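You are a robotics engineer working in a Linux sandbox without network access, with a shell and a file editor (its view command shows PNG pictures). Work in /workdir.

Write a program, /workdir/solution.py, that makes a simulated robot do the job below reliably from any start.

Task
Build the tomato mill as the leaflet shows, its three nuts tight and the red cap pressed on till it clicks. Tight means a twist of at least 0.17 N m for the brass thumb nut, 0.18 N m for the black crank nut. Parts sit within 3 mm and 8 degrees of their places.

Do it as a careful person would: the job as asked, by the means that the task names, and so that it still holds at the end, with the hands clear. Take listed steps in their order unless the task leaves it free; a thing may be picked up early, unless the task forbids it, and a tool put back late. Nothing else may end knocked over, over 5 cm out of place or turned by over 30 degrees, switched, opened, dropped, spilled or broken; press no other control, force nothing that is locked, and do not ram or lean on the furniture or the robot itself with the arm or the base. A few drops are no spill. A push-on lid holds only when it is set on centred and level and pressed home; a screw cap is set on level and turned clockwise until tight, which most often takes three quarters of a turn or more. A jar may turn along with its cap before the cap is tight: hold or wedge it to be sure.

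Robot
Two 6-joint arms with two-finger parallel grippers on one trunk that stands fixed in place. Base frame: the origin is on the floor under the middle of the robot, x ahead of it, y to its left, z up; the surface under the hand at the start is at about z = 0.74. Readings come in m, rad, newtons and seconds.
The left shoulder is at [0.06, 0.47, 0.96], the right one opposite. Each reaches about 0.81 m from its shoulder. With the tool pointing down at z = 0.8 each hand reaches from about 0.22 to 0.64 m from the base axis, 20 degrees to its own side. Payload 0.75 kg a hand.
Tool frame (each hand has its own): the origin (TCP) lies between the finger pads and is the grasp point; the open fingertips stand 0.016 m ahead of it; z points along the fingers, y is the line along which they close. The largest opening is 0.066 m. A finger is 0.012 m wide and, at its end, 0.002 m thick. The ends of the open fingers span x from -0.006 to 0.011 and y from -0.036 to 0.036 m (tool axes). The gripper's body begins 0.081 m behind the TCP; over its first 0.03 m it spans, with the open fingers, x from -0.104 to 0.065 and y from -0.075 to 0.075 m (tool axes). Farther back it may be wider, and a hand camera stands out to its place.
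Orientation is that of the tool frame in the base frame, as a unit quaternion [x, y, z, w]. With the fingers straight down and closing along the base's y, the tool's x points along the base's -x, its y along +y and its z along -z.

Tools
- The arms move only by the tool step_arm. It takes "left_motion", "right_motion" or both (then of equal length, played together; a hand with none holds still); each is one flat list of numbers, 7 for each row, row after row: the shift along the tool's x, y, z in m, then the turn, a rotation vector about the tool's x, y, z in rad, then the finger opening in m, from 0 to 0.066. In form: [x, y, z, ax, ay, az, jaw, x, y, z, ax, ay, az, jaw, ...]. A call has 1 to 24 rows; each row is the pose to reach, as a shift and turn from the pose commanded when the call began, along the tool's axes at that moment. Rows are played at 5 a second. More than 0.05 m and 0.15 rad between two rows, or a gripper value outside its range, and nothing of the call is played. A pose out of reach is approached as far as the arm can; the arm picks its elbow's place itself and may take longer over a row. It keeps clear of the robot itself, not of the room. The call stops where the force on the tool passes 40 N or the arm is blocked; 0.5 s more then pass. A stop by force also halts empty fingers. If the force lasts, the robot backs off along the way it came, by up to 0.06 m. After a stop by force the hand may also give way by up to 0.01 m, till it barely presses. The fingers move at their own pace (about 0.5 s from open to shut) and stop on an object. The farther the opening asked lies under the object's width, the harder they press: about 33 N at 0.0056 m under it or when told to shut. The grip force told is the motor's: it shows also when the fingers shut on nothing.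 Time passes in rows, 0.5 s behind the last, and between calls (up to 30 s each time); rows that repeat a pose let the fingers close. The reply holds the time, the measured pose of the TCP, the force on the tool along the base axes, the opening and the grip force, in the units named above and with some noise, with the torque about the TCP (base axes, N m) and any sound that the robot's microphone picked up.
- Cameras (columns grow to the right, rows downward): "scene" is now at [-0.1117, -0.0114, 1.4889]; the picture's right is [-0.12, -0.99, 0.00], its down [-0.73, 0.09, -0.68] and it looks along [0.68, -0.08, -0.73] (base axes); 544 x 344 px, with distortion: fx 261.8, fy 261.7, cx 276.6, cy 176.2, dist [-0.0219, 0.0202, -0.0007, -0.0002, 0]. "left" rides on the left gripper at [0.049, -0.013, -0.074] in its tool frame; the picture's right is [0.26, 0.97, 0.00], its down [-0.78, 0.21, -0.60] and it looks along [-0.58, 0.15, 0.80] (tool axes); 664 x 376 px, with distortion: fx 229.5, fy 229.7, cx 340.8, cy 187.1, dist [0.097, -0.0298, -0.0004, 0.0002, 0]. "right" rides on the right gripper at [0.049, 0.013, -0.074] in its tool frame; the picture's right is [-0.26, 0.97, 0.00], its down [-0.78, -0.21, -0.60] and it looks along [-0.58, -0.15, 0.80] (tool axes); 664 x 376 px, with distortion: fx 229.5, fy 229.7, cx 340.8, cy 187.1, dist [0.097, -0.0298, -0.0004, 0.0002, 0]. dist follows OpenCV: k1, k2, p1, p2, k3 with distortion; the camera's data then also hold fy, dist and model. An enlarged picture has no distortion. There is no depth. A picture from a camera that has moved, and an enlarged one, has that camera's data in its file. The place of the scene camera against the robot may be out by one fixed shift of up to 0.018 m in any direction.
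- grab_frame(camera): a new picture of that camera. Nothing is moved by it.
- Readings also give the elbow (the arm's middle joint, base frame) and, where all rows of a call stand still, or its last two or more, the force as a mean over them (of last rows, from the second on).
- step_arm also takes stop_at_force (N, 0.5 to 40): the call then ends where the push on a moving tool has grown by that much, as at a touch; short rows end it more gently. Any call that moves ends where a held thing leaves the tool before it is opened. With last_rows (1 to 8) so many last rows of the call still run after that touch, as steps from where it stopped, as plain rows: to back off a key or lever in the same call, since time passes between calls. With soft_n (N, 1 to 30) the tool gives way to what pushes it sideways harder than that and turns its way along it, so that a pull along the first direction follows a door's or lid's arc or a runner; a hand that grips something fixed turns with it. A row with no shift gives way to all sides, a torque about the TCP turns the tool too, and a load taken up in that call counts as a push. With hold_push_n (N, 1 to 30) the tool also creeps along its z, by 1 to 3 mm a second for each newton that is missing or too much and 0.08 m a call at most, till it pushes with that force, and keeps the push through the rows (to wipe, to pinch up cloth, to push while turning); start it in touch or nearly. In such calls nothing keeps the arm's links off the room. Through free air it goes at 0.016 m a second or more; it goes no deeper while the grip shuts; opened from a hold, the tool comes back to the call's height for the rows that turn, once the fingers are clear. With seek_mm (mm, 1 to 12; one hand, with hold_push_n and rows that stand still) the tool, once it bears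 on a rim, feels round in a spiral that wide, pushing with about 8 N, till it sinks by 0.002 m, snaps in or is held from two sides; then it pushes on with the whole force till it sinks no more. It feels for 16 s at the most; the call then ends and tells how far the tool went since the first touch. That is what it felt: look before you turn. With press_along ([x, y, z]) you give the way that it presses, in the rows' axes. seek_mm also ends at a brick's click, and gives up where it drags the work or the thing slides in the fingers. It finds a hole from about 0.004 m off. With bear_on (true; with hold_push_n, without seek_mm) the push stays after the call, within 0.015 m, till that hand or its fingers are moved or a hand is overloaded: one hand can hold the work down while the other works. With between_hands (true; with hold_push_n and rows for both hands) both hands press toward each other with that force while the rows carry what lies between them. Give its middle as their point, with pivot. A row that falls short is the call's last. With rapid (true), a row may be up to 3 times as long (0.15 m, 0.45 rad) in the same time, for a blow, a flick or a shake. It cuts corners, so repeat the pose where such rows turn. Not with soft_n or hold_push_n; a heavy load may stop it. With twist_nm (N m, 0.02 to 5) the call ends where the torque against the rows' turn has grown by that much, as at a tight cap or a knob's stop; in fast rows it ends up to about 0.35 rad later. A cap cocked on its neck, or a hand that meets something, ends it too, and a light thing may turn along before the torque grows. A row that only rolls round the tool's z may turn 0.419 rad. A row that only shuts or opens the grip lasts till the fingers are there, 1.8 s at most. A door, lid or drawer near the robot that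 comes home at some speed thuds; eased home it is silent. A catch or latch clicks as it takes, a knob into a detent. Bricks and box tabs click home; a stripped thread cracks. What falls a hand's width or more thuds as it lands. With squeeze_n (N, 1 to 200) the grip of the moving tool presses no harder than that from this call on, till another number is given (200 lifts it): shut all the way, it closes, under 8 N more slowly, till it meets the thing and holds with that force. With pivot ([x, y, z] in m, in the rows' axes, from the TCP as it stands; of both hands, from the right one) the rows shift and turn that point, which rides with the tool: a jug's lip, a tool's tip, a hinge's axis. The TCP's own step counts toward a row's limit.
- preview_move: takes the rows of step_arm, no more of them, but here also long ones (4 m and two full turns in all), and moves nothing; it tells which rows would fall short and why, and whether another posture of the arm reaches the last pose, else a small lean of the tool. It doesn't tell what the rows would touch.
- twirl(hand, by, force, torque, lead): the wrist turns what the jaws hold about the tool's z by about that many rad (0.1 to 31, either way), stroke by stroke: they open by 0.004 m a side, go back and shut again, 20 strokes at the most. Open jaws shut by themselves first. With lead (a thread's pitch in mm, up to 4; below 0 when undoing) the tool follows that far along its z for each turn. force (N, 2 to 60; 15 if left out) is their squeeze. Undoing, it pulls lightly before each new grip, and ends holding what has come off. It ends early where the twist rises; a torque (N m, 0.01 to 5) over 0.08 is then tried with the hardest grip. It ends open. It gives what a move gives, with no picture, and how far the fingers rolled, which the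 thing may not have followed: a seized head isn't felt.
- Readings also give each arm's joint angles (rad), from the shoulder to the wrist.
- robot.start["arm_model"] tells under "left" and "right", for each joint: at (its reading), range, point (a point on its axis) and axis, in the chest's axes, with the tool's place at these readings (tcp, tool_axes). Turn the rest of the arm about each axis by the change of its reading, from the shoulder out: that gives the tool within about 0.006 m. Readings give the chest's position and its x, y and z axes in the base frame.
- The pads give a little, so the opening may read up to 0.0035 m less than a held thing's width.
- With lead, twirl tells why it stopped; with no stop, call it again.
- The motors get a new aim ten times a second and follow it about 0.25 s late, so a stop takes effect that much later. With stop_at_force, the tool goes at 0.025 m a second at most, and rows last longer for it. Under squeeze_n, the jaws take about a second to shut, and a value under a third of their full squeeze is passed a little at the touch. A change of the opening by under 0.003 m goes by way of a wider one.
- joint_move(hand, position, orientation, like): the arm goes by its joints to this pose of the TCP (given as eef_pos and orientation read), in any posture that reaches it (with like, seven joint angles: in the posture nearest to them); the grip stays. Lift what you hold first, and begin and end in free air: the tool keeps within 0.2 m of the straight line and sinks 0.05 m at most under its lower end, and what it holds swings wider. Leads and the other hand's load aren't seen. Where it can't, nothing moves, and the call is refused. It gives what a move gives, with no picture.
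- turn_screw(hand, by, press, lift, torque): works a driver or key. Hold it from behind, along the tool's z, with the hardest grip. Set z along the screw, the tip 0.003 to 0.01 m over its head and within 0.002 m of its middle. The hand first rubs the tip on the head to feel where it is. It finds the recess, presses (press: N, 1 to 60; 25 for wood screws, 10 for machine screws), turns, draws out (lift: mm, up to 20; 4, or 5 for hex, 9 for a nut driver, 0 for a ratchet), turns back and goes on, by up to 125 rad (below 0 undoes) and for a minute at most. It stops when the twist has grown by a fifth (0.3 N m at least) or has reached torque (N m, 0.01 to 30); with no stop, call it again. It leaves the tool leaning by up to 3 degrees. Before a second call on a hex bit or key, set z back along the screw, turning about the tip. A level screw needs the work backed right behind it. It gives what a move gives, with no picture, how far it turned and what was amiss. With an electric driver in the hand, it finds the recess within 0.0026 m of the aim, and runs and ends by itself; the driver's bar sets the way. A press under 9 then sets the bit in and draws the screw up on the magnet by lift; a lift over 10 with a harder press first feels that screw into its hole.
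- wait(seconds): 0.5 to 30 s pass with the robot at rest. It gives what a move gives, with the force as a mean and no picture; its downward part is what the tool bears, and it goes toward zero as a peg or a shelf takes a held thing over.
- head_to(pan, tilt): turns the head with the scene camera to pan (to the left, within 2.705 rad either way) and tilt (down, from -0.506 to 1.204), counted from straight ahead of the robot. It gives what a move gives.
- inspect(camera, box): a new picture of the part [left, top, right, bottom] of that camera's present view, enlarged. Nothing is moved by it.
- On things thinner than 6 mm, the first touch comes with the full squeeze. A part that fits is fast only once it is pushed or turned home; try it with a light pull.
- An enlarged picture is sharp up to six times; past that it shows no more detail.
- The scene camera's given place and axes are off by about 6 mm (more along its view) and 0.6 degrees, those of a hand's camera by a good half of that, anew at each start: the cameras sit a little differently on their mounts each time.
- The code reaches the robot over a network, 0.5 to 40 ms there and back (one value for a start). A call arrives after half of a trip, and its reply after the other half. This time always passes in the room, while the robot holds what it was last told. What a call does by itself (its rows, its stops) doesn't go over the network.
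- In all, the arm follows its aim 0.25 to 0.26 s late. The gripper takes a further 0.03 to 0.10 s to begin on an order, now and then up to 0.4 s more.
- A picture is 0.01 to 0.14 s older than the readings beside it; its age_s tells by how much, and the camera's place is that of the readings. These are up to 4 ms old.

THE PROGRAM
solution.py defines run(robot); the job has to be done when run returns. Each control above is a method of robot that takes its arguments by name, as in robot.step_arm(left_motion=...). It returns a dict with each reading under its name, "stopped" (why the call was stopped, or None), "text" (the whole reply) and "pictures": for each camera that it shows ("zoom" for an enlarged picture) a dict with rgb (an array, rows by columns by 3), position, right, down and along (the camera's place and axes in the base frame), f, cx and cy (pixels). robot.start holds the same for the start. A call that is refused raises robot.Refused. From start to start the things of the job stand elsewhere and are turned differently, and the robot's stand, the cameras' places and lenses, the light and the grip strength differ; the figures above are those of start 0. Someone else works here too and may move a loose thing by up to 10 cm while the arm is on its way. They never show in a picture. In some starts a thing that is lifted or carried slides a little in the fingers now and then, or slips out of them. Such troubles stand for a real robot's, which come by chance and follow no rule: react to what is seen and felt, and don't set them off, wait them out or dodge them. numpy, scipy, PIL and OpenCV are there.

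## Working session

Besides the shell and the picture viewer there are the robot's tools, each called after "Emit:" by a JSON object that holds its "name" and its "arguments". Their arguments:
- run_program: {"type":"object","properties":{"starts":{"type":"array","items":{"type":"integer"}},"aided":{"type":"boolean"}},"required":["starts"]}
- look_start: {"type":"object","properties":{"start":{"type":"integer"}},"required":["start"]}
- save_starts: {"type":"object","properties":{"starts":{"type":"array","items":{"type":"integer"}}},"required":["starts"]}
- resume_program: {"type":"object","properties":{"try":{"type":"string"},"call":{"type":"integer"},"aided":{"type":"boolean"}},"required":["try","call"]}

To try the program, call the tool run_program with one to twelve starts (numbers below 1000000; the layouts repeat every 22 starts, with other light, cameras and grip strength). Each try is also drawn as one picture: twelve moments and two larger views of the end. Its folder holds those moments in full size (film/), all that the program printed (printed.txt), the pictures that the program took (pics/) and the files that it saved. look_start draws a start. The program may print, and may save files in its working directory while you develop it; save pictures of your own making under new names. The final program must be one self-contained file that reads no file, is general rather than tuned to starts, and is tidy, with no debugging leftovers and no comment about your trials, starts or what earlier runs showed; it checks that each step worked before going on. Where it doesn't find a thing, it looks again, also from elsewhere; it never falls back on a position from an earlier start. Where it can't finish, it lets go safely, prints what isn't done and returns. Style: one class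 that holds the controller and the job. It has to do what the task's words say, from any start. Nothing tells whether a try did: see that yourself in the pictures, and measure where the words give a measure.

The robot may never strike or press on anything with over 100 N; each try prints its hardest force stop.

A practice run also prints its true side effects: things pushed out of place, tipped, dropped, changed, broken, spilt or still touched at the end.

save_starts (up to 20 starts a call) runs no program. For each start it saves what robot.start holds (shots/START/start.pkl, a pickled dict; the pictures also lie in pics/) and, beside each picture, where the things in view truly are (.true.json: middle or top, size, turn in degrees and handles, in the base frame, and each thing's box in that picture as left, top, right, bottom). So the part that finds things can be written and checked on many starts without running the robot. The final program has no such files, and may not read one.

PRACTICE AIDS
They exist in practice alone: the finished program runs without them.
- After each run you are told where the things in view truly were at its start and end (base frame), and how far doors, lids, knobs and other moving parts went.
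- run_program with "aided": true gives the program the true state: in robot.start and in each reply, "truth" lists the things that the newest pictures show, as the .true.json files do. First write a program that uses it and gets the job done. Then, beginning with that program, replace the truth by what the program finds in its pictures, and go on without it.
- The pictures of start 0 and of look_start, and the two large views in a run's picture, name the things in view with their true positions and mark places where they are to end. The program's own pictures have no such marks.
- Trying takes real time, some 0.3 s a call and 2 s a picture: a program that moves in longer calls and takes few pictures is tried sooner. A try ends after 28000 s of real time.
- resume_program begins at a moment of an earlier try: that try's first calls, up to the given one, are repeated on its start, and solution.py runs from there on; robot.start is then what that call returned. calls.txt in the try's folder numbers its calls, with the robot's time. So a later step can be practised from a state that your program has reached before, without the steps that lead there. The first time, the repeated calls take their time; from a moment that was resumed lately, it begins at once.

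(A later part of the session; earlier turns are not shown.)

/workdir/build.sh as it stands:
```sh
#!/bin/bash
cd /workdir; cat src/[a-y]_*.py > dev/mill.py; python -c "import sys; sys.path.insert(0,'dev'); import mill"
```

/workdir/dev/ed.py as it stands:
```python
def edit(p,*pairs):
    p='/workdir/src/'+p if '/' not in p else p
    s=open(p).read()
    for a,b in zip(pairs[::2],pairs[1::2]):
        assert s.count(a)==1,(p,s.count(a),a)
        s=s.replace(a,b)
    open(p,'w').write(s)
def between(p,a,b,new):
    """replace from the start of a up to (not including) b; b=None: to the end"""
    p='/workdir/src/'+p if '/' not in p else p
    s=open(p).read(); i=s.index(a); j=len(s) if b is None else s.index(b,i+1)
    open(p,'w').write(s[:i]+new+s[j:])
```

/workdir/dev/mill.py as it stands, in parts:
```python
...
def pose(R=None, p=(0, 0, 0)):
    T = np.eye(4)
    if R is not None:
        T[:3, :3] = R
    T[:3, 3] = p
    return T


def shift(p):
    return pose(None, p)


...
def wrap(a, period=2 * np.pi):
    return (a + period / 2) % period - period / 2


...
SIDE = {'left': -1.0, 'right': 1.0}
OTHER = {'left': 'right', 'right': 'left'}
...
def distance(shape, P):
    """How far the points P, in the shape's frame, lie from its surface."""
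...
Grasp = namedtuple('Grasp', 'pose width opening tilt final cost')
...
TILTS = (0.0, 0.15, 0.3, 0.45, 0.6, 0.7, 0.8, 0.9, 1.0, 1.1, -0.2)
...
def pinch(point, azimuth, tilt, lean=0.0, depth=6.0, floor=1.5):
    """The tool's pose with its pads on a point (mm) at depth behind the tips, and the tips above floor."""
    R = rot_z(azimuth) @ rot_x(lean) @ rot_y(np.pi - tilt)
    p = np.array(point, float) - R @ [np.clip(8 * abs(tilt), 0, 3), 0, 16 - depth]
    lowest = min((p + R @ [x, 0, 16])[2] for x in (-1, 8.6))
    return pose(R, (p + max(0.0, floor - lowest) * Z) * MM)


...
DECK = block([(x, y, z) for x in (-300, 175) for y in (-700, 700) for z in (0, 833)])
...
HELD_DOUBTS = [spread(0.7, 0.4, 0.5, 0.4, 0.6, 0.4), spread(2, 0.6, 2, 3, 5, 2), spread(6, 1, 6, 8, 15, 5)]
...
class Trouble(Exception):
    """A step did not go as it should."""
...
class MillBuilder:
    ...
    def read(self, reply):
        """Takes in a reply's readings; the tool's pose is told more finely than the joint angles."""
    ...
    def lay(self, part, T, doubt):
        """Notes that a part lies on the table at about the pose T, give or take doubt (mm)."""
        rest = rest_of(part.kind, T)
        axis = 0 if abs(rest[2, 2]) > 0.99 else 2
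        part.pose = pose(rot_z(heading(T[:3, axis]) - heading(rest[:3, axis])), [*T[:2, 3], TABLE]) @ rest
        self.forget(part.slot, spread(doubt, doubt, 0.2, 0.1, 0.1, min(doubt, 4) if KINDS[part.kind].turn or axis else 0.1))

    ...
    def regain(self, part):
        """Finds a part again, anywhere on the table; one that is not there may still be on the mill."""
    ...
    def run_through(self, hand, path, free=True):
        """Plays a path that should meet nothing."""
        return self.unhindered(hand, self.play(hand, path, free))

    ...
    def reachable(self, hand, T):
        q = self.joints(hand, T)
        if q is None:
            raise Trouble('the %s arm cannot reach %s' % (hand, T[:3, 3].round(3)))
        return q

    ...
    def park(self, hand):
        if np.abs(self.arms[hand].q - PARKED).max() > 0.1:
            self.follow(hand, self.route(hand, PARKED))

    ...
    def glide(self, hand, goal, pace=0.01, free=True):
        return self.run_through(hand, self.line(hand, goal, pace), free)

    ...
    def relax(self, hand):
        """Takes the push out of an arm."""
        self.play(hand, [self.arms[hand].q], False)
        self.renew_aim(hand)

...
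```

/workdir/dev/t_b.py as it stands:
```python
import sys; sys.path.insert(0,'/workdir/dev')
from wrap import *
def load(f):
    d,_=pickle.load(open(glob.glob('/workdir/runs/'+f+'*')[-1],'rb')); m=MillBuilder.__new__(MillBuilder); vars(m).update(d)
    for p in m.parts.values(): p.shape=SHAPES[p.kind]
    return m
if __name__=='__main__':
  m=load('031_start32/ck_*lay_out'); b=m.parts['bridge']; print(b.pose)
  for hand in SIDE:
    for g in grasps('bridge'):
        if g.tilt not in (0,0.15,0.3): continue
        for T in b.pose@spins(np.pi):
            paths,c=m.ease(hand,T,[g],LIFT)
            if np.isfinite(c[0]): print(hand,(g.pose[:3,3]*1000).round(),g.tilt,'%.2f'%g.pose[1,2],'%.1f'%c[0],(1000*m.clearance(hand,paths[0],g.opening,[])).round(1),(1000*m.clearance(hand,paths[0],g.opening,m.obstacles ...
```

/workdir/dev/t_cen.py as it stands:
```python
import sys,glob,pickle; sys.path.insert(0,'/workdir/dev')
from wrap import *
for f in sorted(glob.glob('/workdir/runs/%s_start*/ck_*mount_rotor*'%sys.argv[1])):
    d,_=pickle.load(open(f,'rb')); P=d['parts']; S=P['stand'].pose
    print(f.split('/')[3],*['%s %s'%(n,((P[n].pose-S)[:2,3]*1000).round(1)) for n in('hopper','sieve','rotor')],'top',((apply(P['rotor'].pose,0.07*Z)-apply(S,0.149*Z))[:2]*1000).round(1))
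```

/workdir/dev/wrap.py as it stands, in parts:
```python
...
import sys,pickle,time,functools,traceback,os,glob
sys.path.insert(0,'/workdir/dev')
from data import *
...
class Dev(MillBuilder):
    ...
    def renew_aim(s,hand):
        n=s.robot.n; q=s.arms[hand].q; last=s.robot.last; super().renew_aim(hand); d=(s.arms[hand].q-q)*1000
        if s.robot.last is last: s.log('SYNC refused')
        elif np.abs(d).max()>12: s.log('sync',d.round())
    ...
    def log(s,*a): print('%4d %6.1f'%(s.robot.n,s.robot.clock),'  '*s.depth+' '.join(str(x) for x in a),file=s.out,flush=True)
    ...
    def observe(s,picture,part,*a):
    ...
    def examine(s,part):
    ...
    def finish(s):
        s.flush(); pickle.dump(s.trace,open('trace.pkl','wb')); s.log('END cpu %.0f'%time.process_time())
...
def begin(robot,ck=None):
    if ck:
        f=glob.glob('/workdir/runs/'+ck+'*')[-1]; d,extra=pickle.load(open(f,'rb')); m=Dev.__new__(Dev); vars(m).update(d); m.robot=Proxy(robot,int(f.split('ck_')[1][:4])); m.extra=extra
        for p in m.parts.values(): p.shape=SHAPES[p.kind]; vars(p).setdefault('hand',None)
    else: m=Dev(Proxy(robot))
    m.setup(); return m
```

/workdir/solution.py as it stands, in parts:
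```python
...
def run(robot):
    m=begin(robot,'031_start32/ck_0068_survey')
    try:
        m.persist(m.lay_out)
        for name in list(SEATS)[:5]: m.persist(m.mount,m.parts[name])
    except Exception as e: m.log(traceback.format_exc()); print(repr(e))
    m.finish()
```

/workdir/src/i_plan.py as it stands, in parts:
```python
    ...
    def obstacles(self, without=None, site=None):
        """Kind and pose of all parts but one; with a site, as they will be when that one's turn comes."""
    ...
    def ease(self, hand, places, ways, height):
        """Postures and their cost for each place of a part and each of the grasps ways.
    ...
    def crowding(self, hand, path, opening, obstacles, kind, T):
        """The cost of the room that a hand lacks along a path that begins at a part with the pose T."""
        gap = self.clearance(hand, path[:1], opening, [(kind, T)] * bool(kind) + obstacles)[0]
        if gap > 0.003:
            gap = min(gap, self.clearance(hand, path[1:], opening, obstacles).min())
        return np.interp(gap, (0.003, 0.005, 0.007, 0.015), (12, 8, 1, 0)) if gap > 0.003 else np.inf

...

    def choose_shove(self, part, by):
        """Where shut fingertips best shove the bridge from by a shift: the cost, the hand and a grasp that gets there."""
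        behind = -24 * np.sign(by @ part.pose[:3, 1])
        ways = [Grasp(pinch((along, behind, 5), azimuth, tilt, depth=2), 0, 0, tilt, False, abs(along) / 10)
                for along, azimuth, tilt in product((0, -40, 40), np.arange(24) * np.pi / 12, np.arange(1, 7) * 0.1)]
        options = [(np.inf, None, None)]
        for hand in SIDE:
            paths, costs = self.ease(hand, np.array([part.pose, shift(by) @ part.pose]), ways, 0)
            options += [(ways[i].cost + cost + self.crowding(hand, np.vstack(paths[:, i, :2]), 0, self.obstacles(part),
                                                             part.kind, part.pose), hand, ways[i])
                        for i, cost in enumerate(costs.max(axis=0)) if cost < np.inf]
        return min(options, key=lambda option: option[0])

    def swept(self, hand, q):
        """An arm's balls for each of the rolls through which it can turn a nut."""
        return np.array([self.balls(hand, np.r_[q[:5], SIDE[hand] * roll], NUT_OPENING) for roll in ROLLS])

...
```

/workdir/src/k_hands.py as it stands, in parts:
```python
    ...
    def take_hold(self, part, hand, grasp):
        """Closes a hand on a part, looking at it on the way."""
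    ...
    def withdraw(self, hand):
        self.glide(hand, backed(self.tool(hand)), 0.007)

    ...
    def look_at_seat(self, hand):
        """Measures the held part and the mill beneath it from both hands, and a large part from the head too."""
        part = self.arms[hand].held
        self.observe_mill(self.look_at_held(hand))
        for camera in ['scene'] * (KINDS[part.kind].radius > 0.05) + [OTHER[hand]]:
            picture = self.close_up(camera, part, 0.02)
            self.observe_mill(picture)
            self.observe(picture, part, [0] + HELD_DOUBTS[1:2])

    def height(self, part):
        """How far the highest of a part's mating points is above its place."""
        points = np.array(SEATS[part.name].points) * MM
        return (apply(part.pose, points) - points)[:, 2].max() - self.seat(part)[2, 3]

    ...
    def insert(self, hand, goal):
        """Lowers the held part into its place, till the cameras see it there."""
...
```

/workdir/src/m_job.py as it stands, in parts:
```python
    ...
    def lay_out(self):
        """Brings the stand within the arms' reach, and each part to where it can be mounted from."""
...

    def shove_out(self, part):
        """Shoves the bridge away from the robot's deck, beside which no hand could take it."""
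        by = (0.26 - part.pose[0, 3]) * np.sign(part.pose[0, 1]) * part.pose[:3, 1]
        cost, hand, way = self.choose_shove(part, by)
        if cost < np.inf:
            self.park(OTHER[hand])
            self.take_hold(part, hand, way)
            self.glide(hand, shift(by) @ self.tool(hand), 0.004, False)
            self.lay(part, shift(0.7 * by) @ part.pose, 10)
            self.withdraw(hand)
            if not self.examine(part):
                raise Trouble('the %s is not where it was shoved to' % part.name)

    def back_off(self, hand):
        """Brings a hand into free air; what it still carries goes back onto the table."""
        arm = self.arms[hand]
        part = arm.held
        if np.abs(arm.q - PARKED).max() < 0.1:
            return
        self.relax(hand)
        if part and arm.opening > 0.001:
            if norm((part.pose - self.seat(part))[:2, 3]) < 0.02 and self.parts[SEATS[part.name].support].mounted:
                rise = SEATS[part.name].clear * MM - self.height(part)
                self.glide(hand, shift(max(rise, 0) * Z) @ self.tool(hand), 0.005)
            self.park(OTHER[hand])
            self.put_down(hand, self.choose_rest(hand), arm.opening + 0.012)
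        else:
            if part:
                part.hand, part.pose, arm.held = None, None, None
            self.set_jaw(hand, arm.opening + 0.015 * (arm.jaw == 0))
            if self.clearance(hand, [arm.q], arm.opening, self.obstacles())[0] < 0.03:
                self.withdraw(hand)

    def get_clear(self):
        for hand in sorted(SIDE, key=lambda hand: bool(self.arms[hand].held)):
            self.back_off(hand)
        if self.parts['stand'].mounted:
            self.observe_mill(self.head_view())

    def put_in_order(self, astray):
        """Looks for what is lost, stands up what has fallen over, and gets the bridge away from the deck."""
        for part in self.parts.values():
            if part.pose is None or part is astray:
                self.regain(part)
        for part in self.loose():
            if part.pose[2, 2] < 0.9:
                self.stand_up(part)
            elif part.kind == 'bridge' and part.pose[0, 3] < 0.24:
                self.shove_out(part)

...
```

```bash
cd /workdir && python dev/t_cen.py 034; ls runs/034_start32 | head -30; cat > /tmp/e1.py <<'EOF'
import sys; sys.path.insert(0,'/workdir/dev')
from ed import *
edit('k_hands.py','''            self.observe(picture, part, [0] + HELD_DOUBTS[1:2])
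''','''            # The tip of the rotor's shaft, which is all that shows of it in the hopper, tells nothing of its tilt.
            self.observe(picture, part, [0] + HELD_DOUBTS[1:2] * (part.kind != 'rotor' or self.height(part) > 0.05))
''')
between('i_plan.py','    def choose_shove(','    def swept(','''    def choose_slide(self, part, by):
        """Where shut fingertips best bear on the bridge to slide it: the cost, the hand and a grasp just over it."""
        ways = [Grasp(pinch((along, 0, 13), azimuth, tilt, depth=0, floor=13), 0, 0, tilt, False, abs(along) / 15)
                for along, azimuth, tilt in product((0, -30, 30, -55, 55), np.arange(24) * np.pi / 12, TILTS[1:8])]
        best = np.inf, None, None
        for hand in SIDE:
            paths, costs = self.ease(hand, np.array([part.pose, shift(by) @ part.pose]), ways, 0)
            for i in np.flatnonzero(costs.max(axis=0) < 8):
                # The robot holds its hand back from the deck.
                balls = self.balls(hand, paths[0, i, 0], 0)
                cost = ways[i].cost + costs[:, i].max() + 500 * max(0.026 - min(distance(DECK, balls[:, :3]) - balls[:, 3]), 0)
                if cost < best[0]:
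                    cost += self.crowding(hand, np.vstack(paths[:, i, :2]), 0, self.obstacles(part), None, None)
                    best = (cost, hand, ways[i]) if cost < best[0] else best
        return best

''')
between('m_job.py','    def shove_out(','    def back_off(','''    def slide_out(self, part):
        """Slides the bridge, under shut fingertips, away from the robot's deck, beside which no hand could take it."""
        by = (0.256 - part.pose[0, 3]) * X
        cost, hand, way = self.choose_slide(part, by)
        if cost < np.inf:
            self.park(OTHER[hand])
            self.take_hold(part, hand, way)
            bearing = shift(-0.011 * Z) @ part.pose @ way.pose
            self.glide(hand, bearing, 0.003, False)
            self.run_through(hand, [self.reachable(hand, shift(t * by) @ bearing) for t in np.linspace(0.1, 1, 10)], False)
            self.relax(hand)
            self.lay(part, shift(0.7 * by) @ part.pose, 10)
            self.withdraw(hand)
            self.renew_aim(hand)
            if not self.examine(part):
                raise Trouble('the %s is not where it was slid to' % part.name)

''')
edit('m_job.py','self.shove_out(part)','self.slide_out(part)')
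edit('/workdir/dev/wrap.py','shove_out','slide_out')
EOF
python /tmp/e1.py && ./build.sh; cd dev; python - <<'EOF'
from t_b import *
m=load('031_start32/ck_*lay_out'); b=m.parts['bridge']; t=time.time()
c,h,w=m.choose_slide(b,0.036*X); print(c,h,(b.pose@w.pose).round(3),time.time()-t)
EOF
cd ..; cat > dev/play3.py <<'EOF'
import sys; sys.path.insert(0,'/workdir/dev')
from wrap import *
def run(robot):
    m=begin(robot,'031_start32/ck_0068_survey'); b=m.parts['bridge']
    try:
        try: m.lay_out()
        except Trouble: pass
        m.get_clear(); m.regain(b); print(b.pose[:2,[0,3]].ravel())
        m.slide_out(b); print(b.pose[:2,[0,3]].ravel())
    except Exception as e: m.log(traceback.format_exc()); print(repr(e))
    m.finish()
EOF
cp dev/play3.py solution.py
```

```text
034_start32 hopper [-0.   0.2] sieve [-0.6  1.1] rotor [-0.7  1.5] top [-1.   1.6]
calls.txt
ck_0203_lay_out.pkl
ck_0249_fetch_bowl.pkl
ck_0291_mount_bowl.pkl
ck_0332_fetch_hopper.pkl
ck_0379_mount_hopper.pkl
ck_0437_fetch_sieve.pkl
ck_0480_mount_sieve.pkl
ck_0527_fetch_rotor.pkl
ck_0580_mount_rotor.pkl
ex_0091.pkl
ex_0115.pkl
ex_0229.pkl
ex_0317.pkl
ex_0410.pkl
ex_0506.pkl
ex_0606.pkl
ex_0641.pkl
ex_0676.pkl
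ex_0711.pkl
ex_0747.pkl
film
film.png
log.txt
ov
pics
printed.txt
solution.py
trace.pkl
4.811346207309482 right [[ 0.56 -0.68 -0.47  0.23]
 [-0.52 -0.74  0.44 -0.03]
 [-0.64 -0.   -0.77  0.77]
 [ 0.    0.    0.    1.  ]] 0.5718731880187988
```

Emit:
{"name": "resume_program", "arguments": {"try": "031_start32", "call": 68}}

```text
start 32: the program ran to its end; ended at 174 s after 43 calls; force stops 0; side effects: none; picture: runs/035_start32/film.png
truly, at the start (base frame, m): tomato mill stand middle [0.433, -0.099, 0.819], turned -11.0 degrees; sauce bowl middle [0.296, 0.184, 0.766], turned 179.0 degrees; mill hopper middle [0.293, -0.389, 0.773], turned 59.0 degrees; sieve disc middle [0.417, 0.382, 0.75], turned -50.0 degrees; mill rotor middle [0.636, 0.268, 0.786], turned 14.0 degrees; mill bridge middle [0.272, -0.018, 0.745], turned -87.0 degrees; mill crank middle [0.552, -0.313, 0.767], turned -117.0 degrees; wooden grip middle [0.239, -0.181, 0.758], turned -33.0 degrees; brass thumb nut middle [0.566, 0.038, 0.746], turned -118.0 degrees; brass thumb nut middle [0.58, -0.474, 0.746], turned 146.0 degrees; black crank nut middle [0.566, -0.219, 0.747], turned 49.0 degrees; red grip cap middle [0.5, -0.302, 0.747], turned -9.0 degrees; tomato mill leaflet middle [0.751, -0.065, 0.873], turned -88.0 degrees
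truly, at the end (base frame, m): tomato mill stand middle [0.433, -0.099, 0.819], turned -11.0 degrees; sauce bowl middle [0.296, 0.184, 0.766], turned 179.0 degrees; mill hopper middle [0.293, -0.389, 0.773], turned 59.0 degrees; sieve disc middle [0.417, 0.382, 0.75], turned -50.0 degrees; mill rotor middle [0.636, 0.268, 0.786], turned 14.0 degrees; mill bridge middle [0.25, 0.026, 0.745], turned -88.0 degrees; mill crank middle [0.552, -0.313, 0.767], turned -117.0 degrees; wooden grip middle [0.239, -0.181, 0.758], turned -33.0 degrees; brass thumb nut middle [0.566, 0.038, 0.746], turned -118.0 degrees; brass thumb nut middle [0.58, -0.474, 0.746], turned 146.0 degrees; black crank nut middle [0.566, -0.219, 0.747], turned 49.0 degrees; red grip cap middle [0.5, -0.302, 0.747], turned -9.0 degrees
[-0.04  0.22  1.    0.03]
[-0.04  0.25  1.    0.02]
```

```bash
cd /workdir && ./build.sh && cat dev/data.py | head -30 && python dev/smoke.py 028_start38 2>&1 | tail -2 && cp -r src /tmp/src_bak8 && cat > dev/pack.py <<'EOF'
import re
S={n:open('/workdir/dev/%s.py'%n).read() for n in ('mill','data','wrap','full')}
for n in S: S[n]=re.sub(r"sys\.path\.insert\(0,'/workdir/dev'\)",'pass',S[n])
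open('/workdir/solution.py','w').write('''import sys, types
SOURCES = %r
for name, text in SOURCES.items():
    sys.modules[name] = types.ModuleType(name)
    exec(compile(text, name, 'exec'), vars(sys.modules[name]))
def run(robot):
    sys.modules['full'].run(robot)
'''%S)
EOF
python dev/pack.py && cd /tmp && python -c "
import runpy; d=runpy.run_path('/workdir/solution.py'); import sys; print(sys.modules['wrap'].Dev, getattr(sys.modules['mill'],'__file__',None))"
```

```text
import sys,pickle,json,glob; sys.path.insert(0,'/workdir/dev'); sys.path.insert(0,'/workdir')
from mill import *
import mill
from mont import mont
np.set_printoptions(linewidth=220,suppress=True,precision=2)
NAMES={'tomato mill stand':'stand','sauce bowl':'bowl','mill hopper':'hopper','sieve disc':'sieve','mill rotor':'rotor','mill bridge':'bridge','mill crank':'crank','wooden grip':'grip','brass thumb nut':'brass','black crank nut':'black','red grip cap':'cap'}
def truth_parts(things):
    out=[]
    for t in things:
        if t['name'] in NAMES:
            n=NAMES[t['name']]; T=pose(rot_z(np.radians(t['yaw'])),[*t['centre'][:2],0.74])
            if n=='crank': T=T@shift([-0.0275,0,0])
            out.append((n,T))
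    return out
def survey(s):
    D=pickle.load(open(f'/workdir/runs/011_start{s}/survey.pkl','rb')); P=[]
    for d in D['pics']:
        p=make_picture(d['rgb'],d['f'],d['centre'],d['eye']); vars(p).update(d); p.screens=[]; P.append(p)
    return P,truth_parts(D['truth']),D
STARTS=[1,2,4,6,7,8,9,11,12,13,14,15]
def draw(pic,bodies,screens=(),scale=2,crop=None,pixels=4,colour=(255,255,0),im=None):
    if im is None: im=cv2.resize(pic.rgb[:,:,::-1],None,fx=scale,fy=scale,interpolation=cv2.INTER_CUBIC)
    if not bodies: return im
    P,uv,n=outline(pic,bodies,screens,pixels)
    for p in (uv+0.5)*scale-0.5: cv2.circle(im,tuple(np.round(p*16).astype(int).tolist()),10,colour,-1,cv2.LINE_AA,4)
    if crop and len(uv):
        a=np.maximum((uv.min(0)-crop)*scale,0).astype(int); b=((uv.max(0)+crop)*scale).astype(int); im=im[a[1]:b[1],a[0]:b[0]]
    return im
def fitsize(im,w,h):
    k=min(w/im.shape[1],h/im.shape[0]); return cv2.resize(im,None,fx=k,fy=k,interpolation=cv2.INTER_AREA if k<1 else cv2.INTER_CUBIC)
                                      ~~~~~~~~~~~~~~~~~^~~~~~~~~~~~~~~~~~~~~~~~~~~~~~~~~~~~~~~~~~~~~~~~~~~~
TypeError: can't multiply sequence by non-int of type 'numpy.bool'
<class 'wrap.Dev'> None
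```

```bash
cd /workdir && python - <<'EOF'
import sys; sys.path.insert(0,'/workdir/dev')
from ed import *
edit('k_hands.py','''            self.observe(picture, part, [0] + HELD_DOUBTS[1:2] * (part.kind != 'rotor' or self.height(part) > 0.05))
''','''            sunk = part.kind == 'rotor' and self.height(part) < 0.05
            self.observe(picture, part, [0] if sunk else [0, HELD_DOUBTS[1]])
''')
edit('/workdir/dev/pack.py',"open('/workdir/solution.py'","S['data']=S['data'].replace('from mont import mont','').replace(\"sys.path.insert(0,'/workdir')\",'pass')\nopen('/workdir/solution.py'")
EOF
./build.sh && python dev/smoke.py 028_start38 2>&1 | tail -3 && python dev/smoke.py 031_start35 2>&1 | tail -3; cp -r src /tmp/src_bak9; python dev/pack.py && cd /tmp && python -c "
import runpy; d=runpy.run_path('/workdir/solution.py'); import sys; print(sys.modules['wrap'].Dev, 'mont' in sys.modules)"; python -m pyflakes /workdir/dev/mill.py 2>&1 | head
```

```text
[] 612 928.3000000000524 15.304892727
[] 596 901.4000000000493 15.585530061
<class 'wrap.Dev'> False
python3.13: No module named pyflakes
```

Emit:
{"name": "run_program", "arguments": {"starts": [20,21,37,40,44,45,49,50,54,56,57,60]}}

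```text
start 20: the program ran to its end; ended at 350 s after 242 calls; force stops 0; side effects: mill bridge on the floor; picture: runs/036_start20/film.png
truly, at the start (base frame, m): tomato mill stand middle [0.424, -0.191, 0.819], turned 5.0 degrees; sauce bowl middle [0.369, 0.032, 0.766], turned -96.0 degrees; mill hopper middle [0.306, -0.521, 0.773], turned -6.0 degrees; sieve disc middle [0.464, 0.335, 0.75], turned -174.0 degrees; mill rotor middle [0.533, -0.014, 0.786], turned 118.0 degrees; mill bridge middle [0.242, 0.048, 0.745], turned 88.0 degrees; mill crank middle [0.382, -0.345, 0.767], turned 133.0 degrees; wooden grip middle [0.344, 0.291, 0.758], turned -143.0 degrees; brass thumb nut middle [0.27, 0.252, 0.746], turned -84.0 degrees; brass thumb nut middle [0.416, -0.068, 0.746], turned 145.0 degrees; black crank nut middle [0.511, -0.382, 0.747], turned 47.0 degrees; red grip cap middle [0.558, -0.432, 0.747], turned -55.0 degrees; tomato mill leaflet middle [0.747, -0.153, 0.873], turned -90.0 degrees
truly, at the end (base frame, m): tomato mill stand middle [0.424, -0.191, 0.819], turned 5.0 degrees; sauce bowl middle [0.374, 0.1, 0.766], turned -90.0 degrees; mill hopper middle [0.306, -0.521, 0.773], turned -6.0 degrees; sieve disc middle [0.464, 0.335, 0.75], turned -174.0 degrees; mill rotor middle [0.533, -0.014, 0.786], turned 118.0 degrees; mill bridge middle [0.421, 0.549, 0.005], turned -172.0 degrees; mill crank middle [0.382, -0.345, 0.767], turned 133.0 degrees; wooden grip middle [0.344, 0.291, 0.758], turned -143.0 degrees; brass thumb nut middle [0.27, 0.252, 0.746], turned -84.0 degrees; brass thumb nut middle [0.416, -0.068, 0.746], turned 145.0 degrees; black crank nut middle [0.511, -0.382, 0.747], turned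 47.0 degrees; red grip cap middle [0.558, -0.432, 0.747], turned -55.0 degrees
Trouble: the left arm was stopped: stopped in row 1 (left hand): the held thing left the tool; the commanded pose is now the measured one
Trouble: the bridge did not stay where it was put
Trouble: the bridge is nowhere to be seen
Trouble: the bridge is nowhere to be seen
Hopeless('the bridge is nowhere to be seen')
undone ['bowl', 'hopper', 'sieve', 'rotor', 'bridge', 'first brass nut', 'second brass nut', 'crank', 'black nut', 'grip', 'cap', 'last turn of the crank']

start 21: the program ran to its end; ended at 1607 s after 1178 calls; force stops 0; side effects: none; picture: runs/036_start21/film.png
truly, at the start (base frame, m): tomato mill stand middle [0.518, 0.115, 0.819], turned 160.0 degrees; sauce bowl middle [0.294, 0.393, 0.766], turned -91.0 degrees; mill hopper middle [0.301, -0.125, 0.773], turned -84.0 degrees; sieve disc middle [0.601, 0.46, 0.75], turned 138.0 degrees; mill rotor middle [0.276, 0.572, 0.786], turned 36.0 degrees; mill bridge middle [0.274, 0.211, 0.745], turned 61.0 degrees; mill crank middle [0.492, -0.086, 0.767], turned -135.0 degrees; wooden grip middle [0.347, 0.054, 0.758], turned -97.0 degrees; brass thumb nut middle [0.462, 0.294, 0.746], turned 121.0 degrees; brass thumb nut middle [0.385, -0.274, 0.746], turned 24.0 degrees; black crank nut middle [0.563, -0.041, 0.747], turned -99.0 degrees; red grip cap middle [0.245, 0.042, 0.747], turned -151.0 degrees; tomato mill leaflet middle [0.761, 0.072, 0.873], turned -89.0 degrees
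truly, at the end (base frame, m): tomato mill stand middle [0.369, 0.037, 0.819], turned 101.0 degrees; sauce bowl middle [0.369, 0.036, 0.78], turned -102.0 degrees; mill hopper middle [0.369, 0.038, 0.845], turned -79.0 degrees; sieve disc middle [0.37, 0.038, 0.825], turned 79.0 degrees; mill rotor middle [0.37, 0.036, 0.865], turned -81.0 degrees; mill bridge middle [0.369, 0.036, 0.883], turned -79.0 degrees; mill crank middle [0.376, 0.007, 0.918], turned -78.0 degrees; wooden grip middle [0.381, -0.021, 0.917], turned -149.0 degrees; brass thumb nut middle [0.351, 0.129, 0.894], turned -148.0 degrees; brass thumb nut middle [0.387, -0.055, 0.894], turned 170.0 degrees; black crank nut middle [0.37, 0.035, 0.907], turned -141.0 degrees; red grip cap middle [0.382, -0.022, 0.943], turned -89.0 degrees
undone []

start 37: the program ran to its end; ended at 762 s after 657 calls; force stops 0; side effects: none; picture: runs/036_start37/film.png
truly, at the start (base frame, m): tomato mill stand middle [0.468, -0.165, 0.819], turned -106.0 degrees; sauce bowl middle [0.299, 0.111, 0.766], turned -158.0 degrees; mill hopper middle [0.409, -0.469, 0.773], turned 2.0 degrees; sieve disc middle [0.47, 0.124, 0.75], turned -102.0 degrees; mill rotor middle [0.629, -0.126, 0.786], turned 113.0 degrees; mill bridge middle [0.331, -0.089, 0.745], turned 100.0 degrees; mill crank middle [0.61, -0.363, 0.767], turned -95.0 degrees; wooden grip middle [0.635, -0.239, 0.758], turned 49.0 degrees; brass thumb nut middle [0.485, 0.213, 0.746], turned -69.0 degrees; brass thumb nut middle [0.314, -0.273, 0.746], turned 122.0 degrees; black crank nut middle [0.391, -0.609, 0.747], turned -27.0 degrees; red grip cap middle [0.577, 0.067, 0.747], turned -108.0 degrees
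truly, at the end (base frame, m): tomato mill stand middle [0.306, -0.067, 0.819], turned -65.0 degrees; sauce bowl middle [0.306, -0.068, 0.78], turned -143.0 degrees; mill hopper middle [0.306, -0.069, 0.821], turned -175.0 degrees; sieve disc middle [0.47, 0.124, 0.75], turned -102.0 degrees; mill rotor middle [0.629, -0.126, 0.786], turned 113.0 degrees; mill bridge middle [0.596, 0.345, 0.745], turned 159.0 degrees; mill crank middle [0.61, -0.363, 0.767], turned -95.0 degrees; wooden grip middle [0.635, -0.239, 0.758], turned 49.0 degrees; brass thumb nut middle [0.485, 0.213, 0.746], turned -69.0 degrees; brass thumb nut middle [0.314, -0.273, 0.746], turned 122.0 degrees; black crank nut middle [0.391, -0.609, 0.747], turned -27.0 degrees; red grip cap middle [0.577, 0.067, 0.747], turned -108.0 degrees
Trouble: the hopper does not sit in its place
Trouble: the hopper does not sit in its place
Trouble: the hopper does not sit in its place
Trouble: the hopper does not sit in its place
Trouble: the hopper does not sit in its place
Trouble('the hopper does not sit in its place')
undone ['hopper', 'sieve', 'rotor', 'bridge', 'first brass nut', 'second brass nut', 'crank', 'black nut', 'grip', 'cap', 'last turn of the crank']

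start 40: the program ran to its end; ended at 1468 s after 1046 calls; force stops 0; side effects: none; picture: runs/036_start40/film.png
truly, at the start (base frame, m): tomato mill stand middle [0.398, 0.05, 0.819], turned -90.0 degrees; sauce bowl middle [0.282, 0.274, 0.766], turned -172.0 degrees; mill hopper middle [0.328, -0.292, 0.773], turned 112.0 degrees; sieve disc middle [0.301, 0.473, 0.75], turned -121.0 degrees; mill rotor middle [0.463, 0.291, 0.786], turned -88.0 degrees; mill bridge middle [0.26, 0.035, 0.745], turned -100.0 degrees; mill crank middle [0.572, -0.313, 0.767], turned -70.0 degrees; wooden grip middle [0.499, 0.045, 0.758], turned 159.0 degrees; brass thumb nut middle [0.549, 0.252, 0.746], turned 0.0 degrees; brass thumb nut middle [0.492, -0.337, 0.746], turned -158.0 degrees; black crank nut middle [0.532, -0.034, 0.747], turned -3.0 degrees; red grip cap middle [0.513, -0.149, 0.747], turned 146.0 degrees; tomato mill leaflet middle [0.713, -0.067, 0.873], turned -92.0 degrees
truly, at the end (base frame, m): tomato mill stand middle [0.367, -0.03, 0.819], turned -91.0 degrees; sauce bowl middle [0.368, -0.031, 0.78], turned 113.0 degrees; mill hopper middle [0.368, -0.03, 0.845], turned -91.0 degrees; sieve disc middle [0.367, -0.031, 0.825], turned -73.0 degrees; mill rotor middle [0.367, -0.029, 0.865], turned -92.0 degrees; mill bridge middle [0.367, -0.029, 0.883], turned 90.0 degrees; mill crank middle [0.368, 0.001, 0.917], turned 87.0 degrees; wooden grip middle [0.37, 0.03, 0.916], turned -178.0 degrees; brass thumb nut middle [0.368, 0.064, 0.894], turned 42.0 degrees; brass thumb nut middle [0.366, -0.124, 0.894], turned -21.0 degrees; black crank nut middle [0.367, -0.028, 0.907], turned -14.0 degrees; red grip cap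 middle [0.37, 0.032, 0.942], turned -157.0 degrees
undone []

start 44: the program ran to its end; ended at 1599 s after 1147 calls; force stops 0; side effects: none; picture: runs/036_start44/film.png
truly, at the start (base frame, m): tomato mill stand middle [0.459, -0.091, 0.819], turned -96.0 degrees; sauce bowl middle [0.392, 0.136, 0.766], turned -88.0 degrees; mill hopper middle [0.367, -0.386, 0.773], turned -83.0 degrees; sieve disc middle [0.417, 0.336, 0.75], turned 123.0 degrees; mill rotor middle [0.618, 0.056, 0.786], turned -159.0 degrees; mill bridge middle [0.332, -0.085, 0.745], turned -96.0 degrees; mill crank middle [0.628, -0.112, 0.767], turned -90.0 degrees; wooden grip middle [0.267, -0.139, 0.758], turned -94.0 degrees; brass thumb nut middle [0.287, 0.172, 0.746], turned 144.0 degrees; brass thumb nut middle [0.612, -0.241, 0.746], turned -87.0 degrees; black crank nut middle [0.619, -0.397, 0.747], turned 97.0 degrees
truly, at the end (base frame, m): tomato mill stand middle [0.351, -0.05, 0.819], turned -79.0 degrees; sauce bowl middle [0.352, -0.051, 0.78], turned -117.0 degrees; mill hopper middle [0.351, -0.05, 0.845], turned 101.0 degrees; sieve disc middle [0.351, -0.051, 0.825], turned 163.0 degrees; mill rotor middle [0.351, -0.049, 0.865], turned -170.0 degrees; mill bridge middle [0.351, -0.049, 0.883], turned -78.0 degrees; mill crank middle [0.344, -0.02, 0.917], turned 101.0 degrees; wooden grip middle [0.339, 0.009, 0.916], turned -138.0 degrees; brass thumb nut middle [0.332, 0.042, 0.894], turned -99.0 degrees; brass thumb nut middle [0.369, -0.142, 0.894], turned 153.0 degrees; black crank nut middle [0.35, -0.048, 0.907], turned -122.0 degrees; red grip cap middle [0.338, 0.01, 0.942], turned 137.0 degrees
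Trouble: the right arm was stopped: stopped in row 11 (right hand): the held thing left the tool; the commanded pose is now the measured one
undone []

start 45: the program ran to its end; ended at 967 s after 733 calls; force stops 0; side effects: none; picture: runs/036_start45/film.png
truly, at the start (base frame, m): tomato mill stand middle [0.461, -0.147, 0.819], turned -75.0 degrees; sauce bowl middle [0.4, 0.127, 0.766], turned 108.0 degrees; mill hopper middle [0.357, -0.406, 0.773], turned 8.0 degrees; sieve disc middle [0.478, 0.294, 0.75], turned 44.0 degrees; mill rotor middle [0.55, 0.116, 0.786], turned -97.0 degrees; mill bridge middle [0.306, -0.146, 0.745], turned -85.0 degrees; mill crank middle [0.561, -0.345, 0.767], turned 82.0 degrees; wooden grip middle [0.645, 0.017, 0.758], turned -61.0 degrees; brass thumb nut middle [0.654, 0.227, 0.746], turned 144.0 degrees; brass thumb nut middle [0.627, -0.136, 0.746], turned -52.0 degrees; black crank nut middle [0.639, -0.513, 0.747], turned 94.0 degrees; red grip cap middle [0.627, -0.463, 0.747], turned -169.0 degrees
truly, at the end (base frame, m): tomato mill stand middle [0.376, -0.038, 0.819], turned -51.0 degrees; sauce bowl middle [0.377, -0.039, 0.78], turned 140.0 degrees; mill hopper middle [0.377, -0.037, 0.845], turned 129.0 degrees; sieve disc middle [0.377, -0.037, 0.825], turned -17.0 degrees; mill rotor middle [0.376, -0.037, 0.865], turned -142.0 degrees; mill bridge middle [0.303, -0.147, 0.745], turned -82.0 degrees; mill crank middle [0.561, -0.345, 0.767], turned 82.0 degrees; wooden grip middle [0.645, 0.017, 0.758], turned -61.0 degrees; brass thumb nut middle [0.553, 0.224, 0.746], turned 169.0 degrees; brass thumb nut middle [0.709, -0.093, 0.746], turned -132.0 degrees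; black crank nut middle [0.639, -0.513, 0.747], turned 94.0 degrees; red grip cap middle [0.627, -0.463, 0.747], turned -169.0 degrees
Trouble: the bridge is not between the fingers
Trouble: the bridge is not between the fingers
Trouble: the bridge is not between the fingers
Trouble: the first brass nut is not where it was
Trouble: the second brass nut is not between the fingers
Trouble: the second brass nut is not between the fingers
Trouble: the second brass nut is not between the fingers
Trouble: the stand is not where it was pulled to
Trouble: the bridge is not between the fingers
Trouble: the bridge is not between the fingers
Trouble: the bridge is not between the fingers
Trouble: the bridge is not between the fingers
Trouble: the bridge is not between the fingers
Astray('the bridge is not between the fingers')
undone ['bridge', 'first brass nut', 'second brass nut', 'crank', 'black nut', 'grip', 'cap', 'last turn of the crank']

start 49: the program ran to its end; ended at 1546 s after 1087 calls; force stops 0; side effects: none; picture: runs/036_start49/film.png
truly, at the start (base frame, m): tomato mill stand middle [0.468, 0.038, 0.819], turned 89.0 degrees; sauce bowl middle [0.381, 0.278, 0.766], turned 117.0 degrees; mill hopper middle [0.348, -0.214, 0.773], turned 85.0 degrees; sieve disc middle [0.476, 0.492, 0.75], turned 41.0 degrees; mill rotor middle [0.563, 0.303, 0.786], turned -8.0 degrees; mill bridge middle [0.312, 0.017, 0.745], turned -63.0 degrees; mill crank middle [0.489, -0.335, 0.767], turned 36.0 degrees; wooden grip middle [0.571, -0.173, 0.758], turned 29.0 degrees; brass thumb nut middle [0.369, 0.44, 0.746], turned 53.0 degrees; brass thumb nut middle [0.68, -0.264, 0.746], turned -131.0 degrees; black crank nut middle [0.513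, -0.163, 0.747], turned 114.0 degrees; red grip cap middle [0.599, -0.062, 0.747], turned -156.0 degrees
truly, at the end (base frame, m): tomato mill stand middle [0.322, 0.018, 0.819], turned 128.0 degrees; sauce bowl middle [0.323, 0.017, 0.78], turned 96.0 degrees; mill hopper middle [0.322, 0.019, 0.845], turned 128.0 degrees; sieve disc middle [0.321, 0.02, 0.825], turned -20.0 degrees; mill rotor middle [0.322, 0.02, 0.865], turned -54.0 degrees; mill bridge middle [0.322, 0.019, 0.883], turned 128.0 degrees; mill crank middle [0.342, -0.004, 0.917], turned -52.0 degrees; wooden grip middle [0.361, -0.027, 0.916], turned 56.0 degrees; brass thumb nut middle [0.264, 0.092, 0.894], turned 121.0 degrees; brass thumb nut middle [0.38, -0.056, 0.894], turned 63.0 degrees; black crank nut middle [0.324, 0.019, 0.907], turned 71.0 degrees; red grip cap middle [0.362, -0.028, 0.942], turned -148.0 degrees
Trouble: the hopper is not where it was
Trouble: the right arm was stopped: stopped in row 7 (right hand): the held thing left the tool; the commanded pose is now the measured one
undone []

start 50: the program ran to its end; ended at 928 s after 684 calls; force stops 0; side effects: mill bridge on the floor; picture: runs/036_start50/film.png
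truly, at the start (base frame, m): tomato mill stand middle [0.531, -0.205, 0.819], turned -10.0 degrees; sauce bowl middle [0.389, 0.027, 0.766], turned -121.0 degrees; mill hopper middle [0.309, -0.441, 0.773], turned 120.0 degrees; sieve disc middle [0.562, 0.267, 0.75], turned 164.0 degrees; mill rotor middle [0.558, 0.055, 0.786], turned -119.0 degrees; mill bridge middle [0.253, -0.093, 0.745], turned -99.0 degrees; mill crank middle [0.608, -0.461, 0.767], turned -50.0 degrees; wooden grip middle [0.354, -0.134, 0.758], turned 93.0 degrees; brass thumb nut middle [0.346, 0.187, 0.746], turned 58.0 degrees; brass thumb nut middle [0.343, -0.259, 0.746], turned 44.0 degrees; black crank nut middle [0.526, -0.593, 0.747], turned -32.0 degrees; red grip cap middle [0.541, -0.032, 0.747], turned -177.0 degrees
truly, at the end (base frame, m): tomato mill stand middle [0.371, -0.035, 0.819], turned -44.0 degrees; sauce bowl middle [0.371, -0.036, 0.78], turned -102.0 degrees; mill hopper middle [0.372, -0.036, 0.845], turned -44.0 degrees; sieve disc middle [0.372, -0.037, 0.825], turned 111.0 degrees; mill rotor middle [0.372, -0.037, 0.865], turned -134.0 degrees; mill bridge middle [0.619, 0.661, 0.012], turned 113.0 degrees; mill crank middle [0.608, -0.461, 0.767], turned -50.0 degrees; wooden grip middle [0.326, -0.172, 0.758], turned 94.0 degrees; brass thumb nut middle [0.346, 0.187, 0.746], turned 58.0 degrees; brass thumb nut middle [0.343, -0.259, 0.746], turned 44.0 degrees; black crank nut middle [0.526, -0.593, 0.747], turned -32.0 degrees; red grip cap middle [0.547, -0.222, 0.747], turned -151.0 degrees
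Trouble: the bridge did not stay where it was put
Trouble: the bridge is nowhere to be seen
Trouble: there is no way to bring the bridge to the mill
Trouble: there is no way to bring the bridge to the mill
Trouble: there is no way to bring the bridge to the mill
Trouble: there is no way to bring the bridge to the mill
Trouble: there is no way to bring the bridge to the mill
Trouble('there is no way to bring the bridge to the mill')
undone ['bridge', 'first brass nut', 'second brass nut', 'crank', 'black nut', 'grip', 'cap', 'last turn of the crank']

start 54: the program ran to its end; ended at 1464 s after 1044 calls; force stops 0; side effects: none; picture: runs/036_start54/film.png
truly, at the start (base frame, m): tomato mill stand middle [0.433, -0.099, 0.819], turned -11.0 degrees; sauce bowl middle [0.296, 0.184, 0.766], turned 179.0 degrees; mill hopper middle [0.293, -0.389, 0.773], turned 59.0 degrees; sieve disc middle [0.417, 0.382, 0.75], turned -50.0 degrees; mill rotor middle [0.636, 0.268, 0.786], turned 14.0 degrees; mill bridge middle [0.272, -0.018, 0.745], turned -87.0 degrees; mill crank middle [0.552, -0.313, 0.767], turned -117.0 degrees; wooden grip middle [0.239, -0.181, 0.758], turned -33.0 degrees; brass thumb nut middle [0.566, 0.038, 0.746], turned -118.0 degrees; brass thumb nut middle [0.58, -0.474, 0.746], turned 146.0 degrees; black crank nut middle [0.566, -0.219, 0.747], turned 49.0 degrees; red grip cap middle [0.5, -0.302, 0.747], turned -9.0 degrees
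truly, at the end (base frame, m): tomato mill stand middle [0.354, -0.044, 0.819], turned -25.0 degrees; sauce bowl middle [0.355, -0.045, 0.78], turned -164.0 degrees; mill hopper middle [0.356, -0.044, 0.845], turned -25.0 degrees; sieve disc middle [0.356, -0.044, 0.825], turned 38.0 degrees; mill rotor middle [0.355, -0.044, 0.865], turned -28.0 degrees; mill bridge middle [0.355, -0.044, 0.883], turned -25.0 degrees; mill crank middle [0.328, -0.031, 0.918], turned 153.0 degrees; wooden grip middle [0.302, -0.018, 0.916], turned -103.0 degrees; brass thumb nut middle [0.269, -0.005, 0.894], turned -77.0 degrees; brass thumb nut middle [0.44, -0.083, 0.894], turned -64.0 degrees; black crank nut middle [0.354, -0.044, 0.907], turned 75.0 degrees; red grip cap middle [0.301, -0.017, 0.942], turned 116.0 degrees
Trouble: the right arm was stopped: stopped in row 9 (right hand): the held thing left the tool; the commanded pose is now the measured one
Trouble: the sieve is not where it was
undone []

start 56: the program ran to its end; ended at 1456 s after 1015 calls; force stops 0; side effects: none; picture: runs/036_start56/film.png
truly, at the start (base frame, m): tomato mill stand middle [0.418, -0.058, 0.819], turned -84.0 degrees; sauce bowl middle [0.281, 0.147, 0.766], turned 175.0 degrees; mill hopper middle [0.38, -0.505, 0.773], turned -14.0 degrees; sieve disc middle [0.369, 0.3, 0.75], turned 88.0 degrees; mill rotor middle [0.488, 0.248, 0.786], turned -171.0 degrees; mill bridge middle [0.239, -0.054, 0.745], turned -97.0 degrees; mill crank middle [0.478, -0.264, 0.767], turned -170.0 degrees; wooden grip middle [0.579, -0.21, 0.758], turned 156.0 degrees; brass thumb nut middle [0.275, 0.309, 0.746], turned 119.0 degrees; brass thumb nut middle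 [0.538, -0.092, 0.746], turned 76.0 degrees; black crank nut middle [0.301, -0.145, 0.747], turned -113.0 degrees; red grip cap middle [0.491, -0.321, 0.747], turned -158.0 degrees
truly, at the end (base frame, m): tomato mill stand middle [0.378, -0.045, 0.819], turned -82.0 degrees; sauce bowl middle [0.377, -0.045, 0.78], turned 111.0 degrees; mill hopper middle [0.379, -0.045, 0.845], turned 98.0 degrees; sieve disc middle [0.379, -0.046, 0.825], turned -14.0 degrees; mill rotor middle [0.379, -0.045, 0.865], turned 90.0 degrees; mill bridge middle [0.378, -0.045, 0.883], turned -82.0 degrees; mill crank middle [0.374, -0.014, 0.917], turned 97.0 degrees; wooden grip middle [0.37, 0.015, 0.915], turned -157.0 degrees; brass thumb nut middle [0.364, 0.048, 0.894], turned -162.0 degrees; brass thumb nut middle [0.391, -0.138, 0.894], turned -83.0 degrees; black crank nut middle [0.378, -0.043, 0.907], turned -124.0 degrees; red grip cap middle [0.37, 0.016, 0.942], turned -70.0 degrees
undone []

start 57: the program ran to its end; ended at 1578 s after 1176 calls; force stops 0; side effects: none; picture: runs/036_start57/film.png
truly, at the start (base frame, m): tomato mill stand middle [0.525, 0.263, 0.819], turned -150.0 degrees; sauce bowl middle [0.312, 0.247, 0.766], turned 101.0 degrees; mill hopper middle [0.394, -0.245, 0.773], turned -60.0 degrees; sieve disc middle [0.488, 0.479, 0.75], turned 82.0 degrees; mill rotor middle [0.559, 0.053, 0.786], turned 99.0 degrees; mill bridge middle [0.286, 0.023, 0.745], turned -76.0 degrees; mill crank middle [0.635, -0.102, 0.767], turned -78.0 degrees; wooden grip middle [0.332, 0.359, 0.758], turned 101.0 degrees; brass thumb nut middle [0.286, 0.439, 0.746], turned -41.0 degrees; brass thumb nut middle [0.397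, -0.437, 0.746], turned -31.0 degrees; black crank nut middle [0.574, -0.28, 0.747], turned -16.0 degrees; red grip cap middle [0.614, -0.191, 0.747], turned 0.0 degrees
truly, at the end (base frame, m): tomato mill stand middle [0.326, 0.0, 0.819], turned -130.0 degrees; sauce bowl middle [0.327, -0.001, 0.78], turned 18.0 degrees; mill hopper middle [0.326, 0.0, 0.845], turned -130.0 degrees; sieve disc middle [0.326, -0.001, 0.825], turned 41.0 degrees; mill rotor middle [0.326, 0.0, 0.865], turned 135.0 degrees; mill bridge middle [0.326, 0.0, 0.883], turned -130.0 degrees; mill crank middle [0.348, 0.022, 0.917], turned 47.0 degrees; wooden grip middle [0.368, 0.044, 0.916], turned -18.0 degrees; brass thumb nut middle [0.386, 0.072, 0.894], turned 31.0 degrees; brass thumb nut middle [0.265, -0.072, 0.894], turned 162.0 degrees; black crank nut middle [0.327, 0.001, 0.907], turned 8.0 degrees; red grip cap middle [0.368, 0.045, 0.942], turned 46.0 degrees
Trouble: the second brass nut is not where it was
undone []

start 60: the program ran to its end; ended at 442 s after 294 calls; force stops 0; side effects: none; picture: runs/036_start60/film.png
truly, at the start (base frame, m): tomato mill stand middle [0.392, 0.028, 0.819], turned -89.0 degrees; sauce bowl middle [0.284, 0.292, 0.766], turned 91.0 degrees; mill hopper middle [0.302, -0.27, 0.773], turned -86.0 degrees; sieve disc middle [0.49, 0.418, 0.75], turned 92.0 degrees; mill rotor middle [0.488, 0.26, 0.786], turned -59.0 degrees; mill bridge middle [0.24, 0.101, 0.745], turned -101.0 degrees; mill crank middle [0.475, -0.398, 0.767], turned -100.0 degrees; wooden grip middle [0.5, -0.119, 0.758], turned -24.0 degrees; brass thumb nut middle [0.345, 0.385, 0.746], turned -74.0 degrees; brass thumb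 nut middle [0.586, 0.102, 0.746], turned 120.0 degrees; black crank nut middle [0.558, -0.046, 0.747], turned -136.0 degrees; red grip cap middle [0.43, -0.205, 0.747], turned 107.0 degrees; tomato mill leaflet middle [0.726, 0.024, 0.873], turned -91.0 degrees
truly, at the end (base frame, m): tomato mill stand middle [0.392, 0.028, 0.819], turned -89.0 degrees; sauce bowl middle [0.284, 0.292, 0.766], turned 91.0 degrees; mill hopper middle [0.302, -0.27, 0.773], turned -86.0 degrees; sieve disc middle [0.49, 0.418, 0.75], turned 92.0 degrees; mill rotor middle [0.488, 0.26, 0.786], turned -59.0 degrees; mill bridge middle [0.247, 0.095, 0.745], turned -101.0 degrees; mill crank middle [0.475, -0.398, 0.767], turned -100.0 degrees; wooden grip middle [0.5, -0.119, 0.758], turned -24.0 degrees; brass thumb nut middle [0.345, 0.385, 0.746], turned -74.0 degrees; brass thumb nut middle [0.586, 0.102, 0.746], turned 120.0 degrees; black crank nut middle [0.558, -0.046, 0.747], turned -136.0 degrees; red grip cap middle [0.43, -0.205, 0.747], turned 107.0 degrees
Trouble: the bridge is not where it was slid to
Trouble: the bridge is nowhere to be seen
Trouble: the bridge is nowhere to be seen
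Hopeless('the bridge is nowhere to be seen')
undone ['bowl', 'hopper', 'sieve', 'rotor', 'bridge', 'first brass nut', 'second brass nut', 'crank', 'black nut', 'grip', 'cap', 'last turn of the crank']
```

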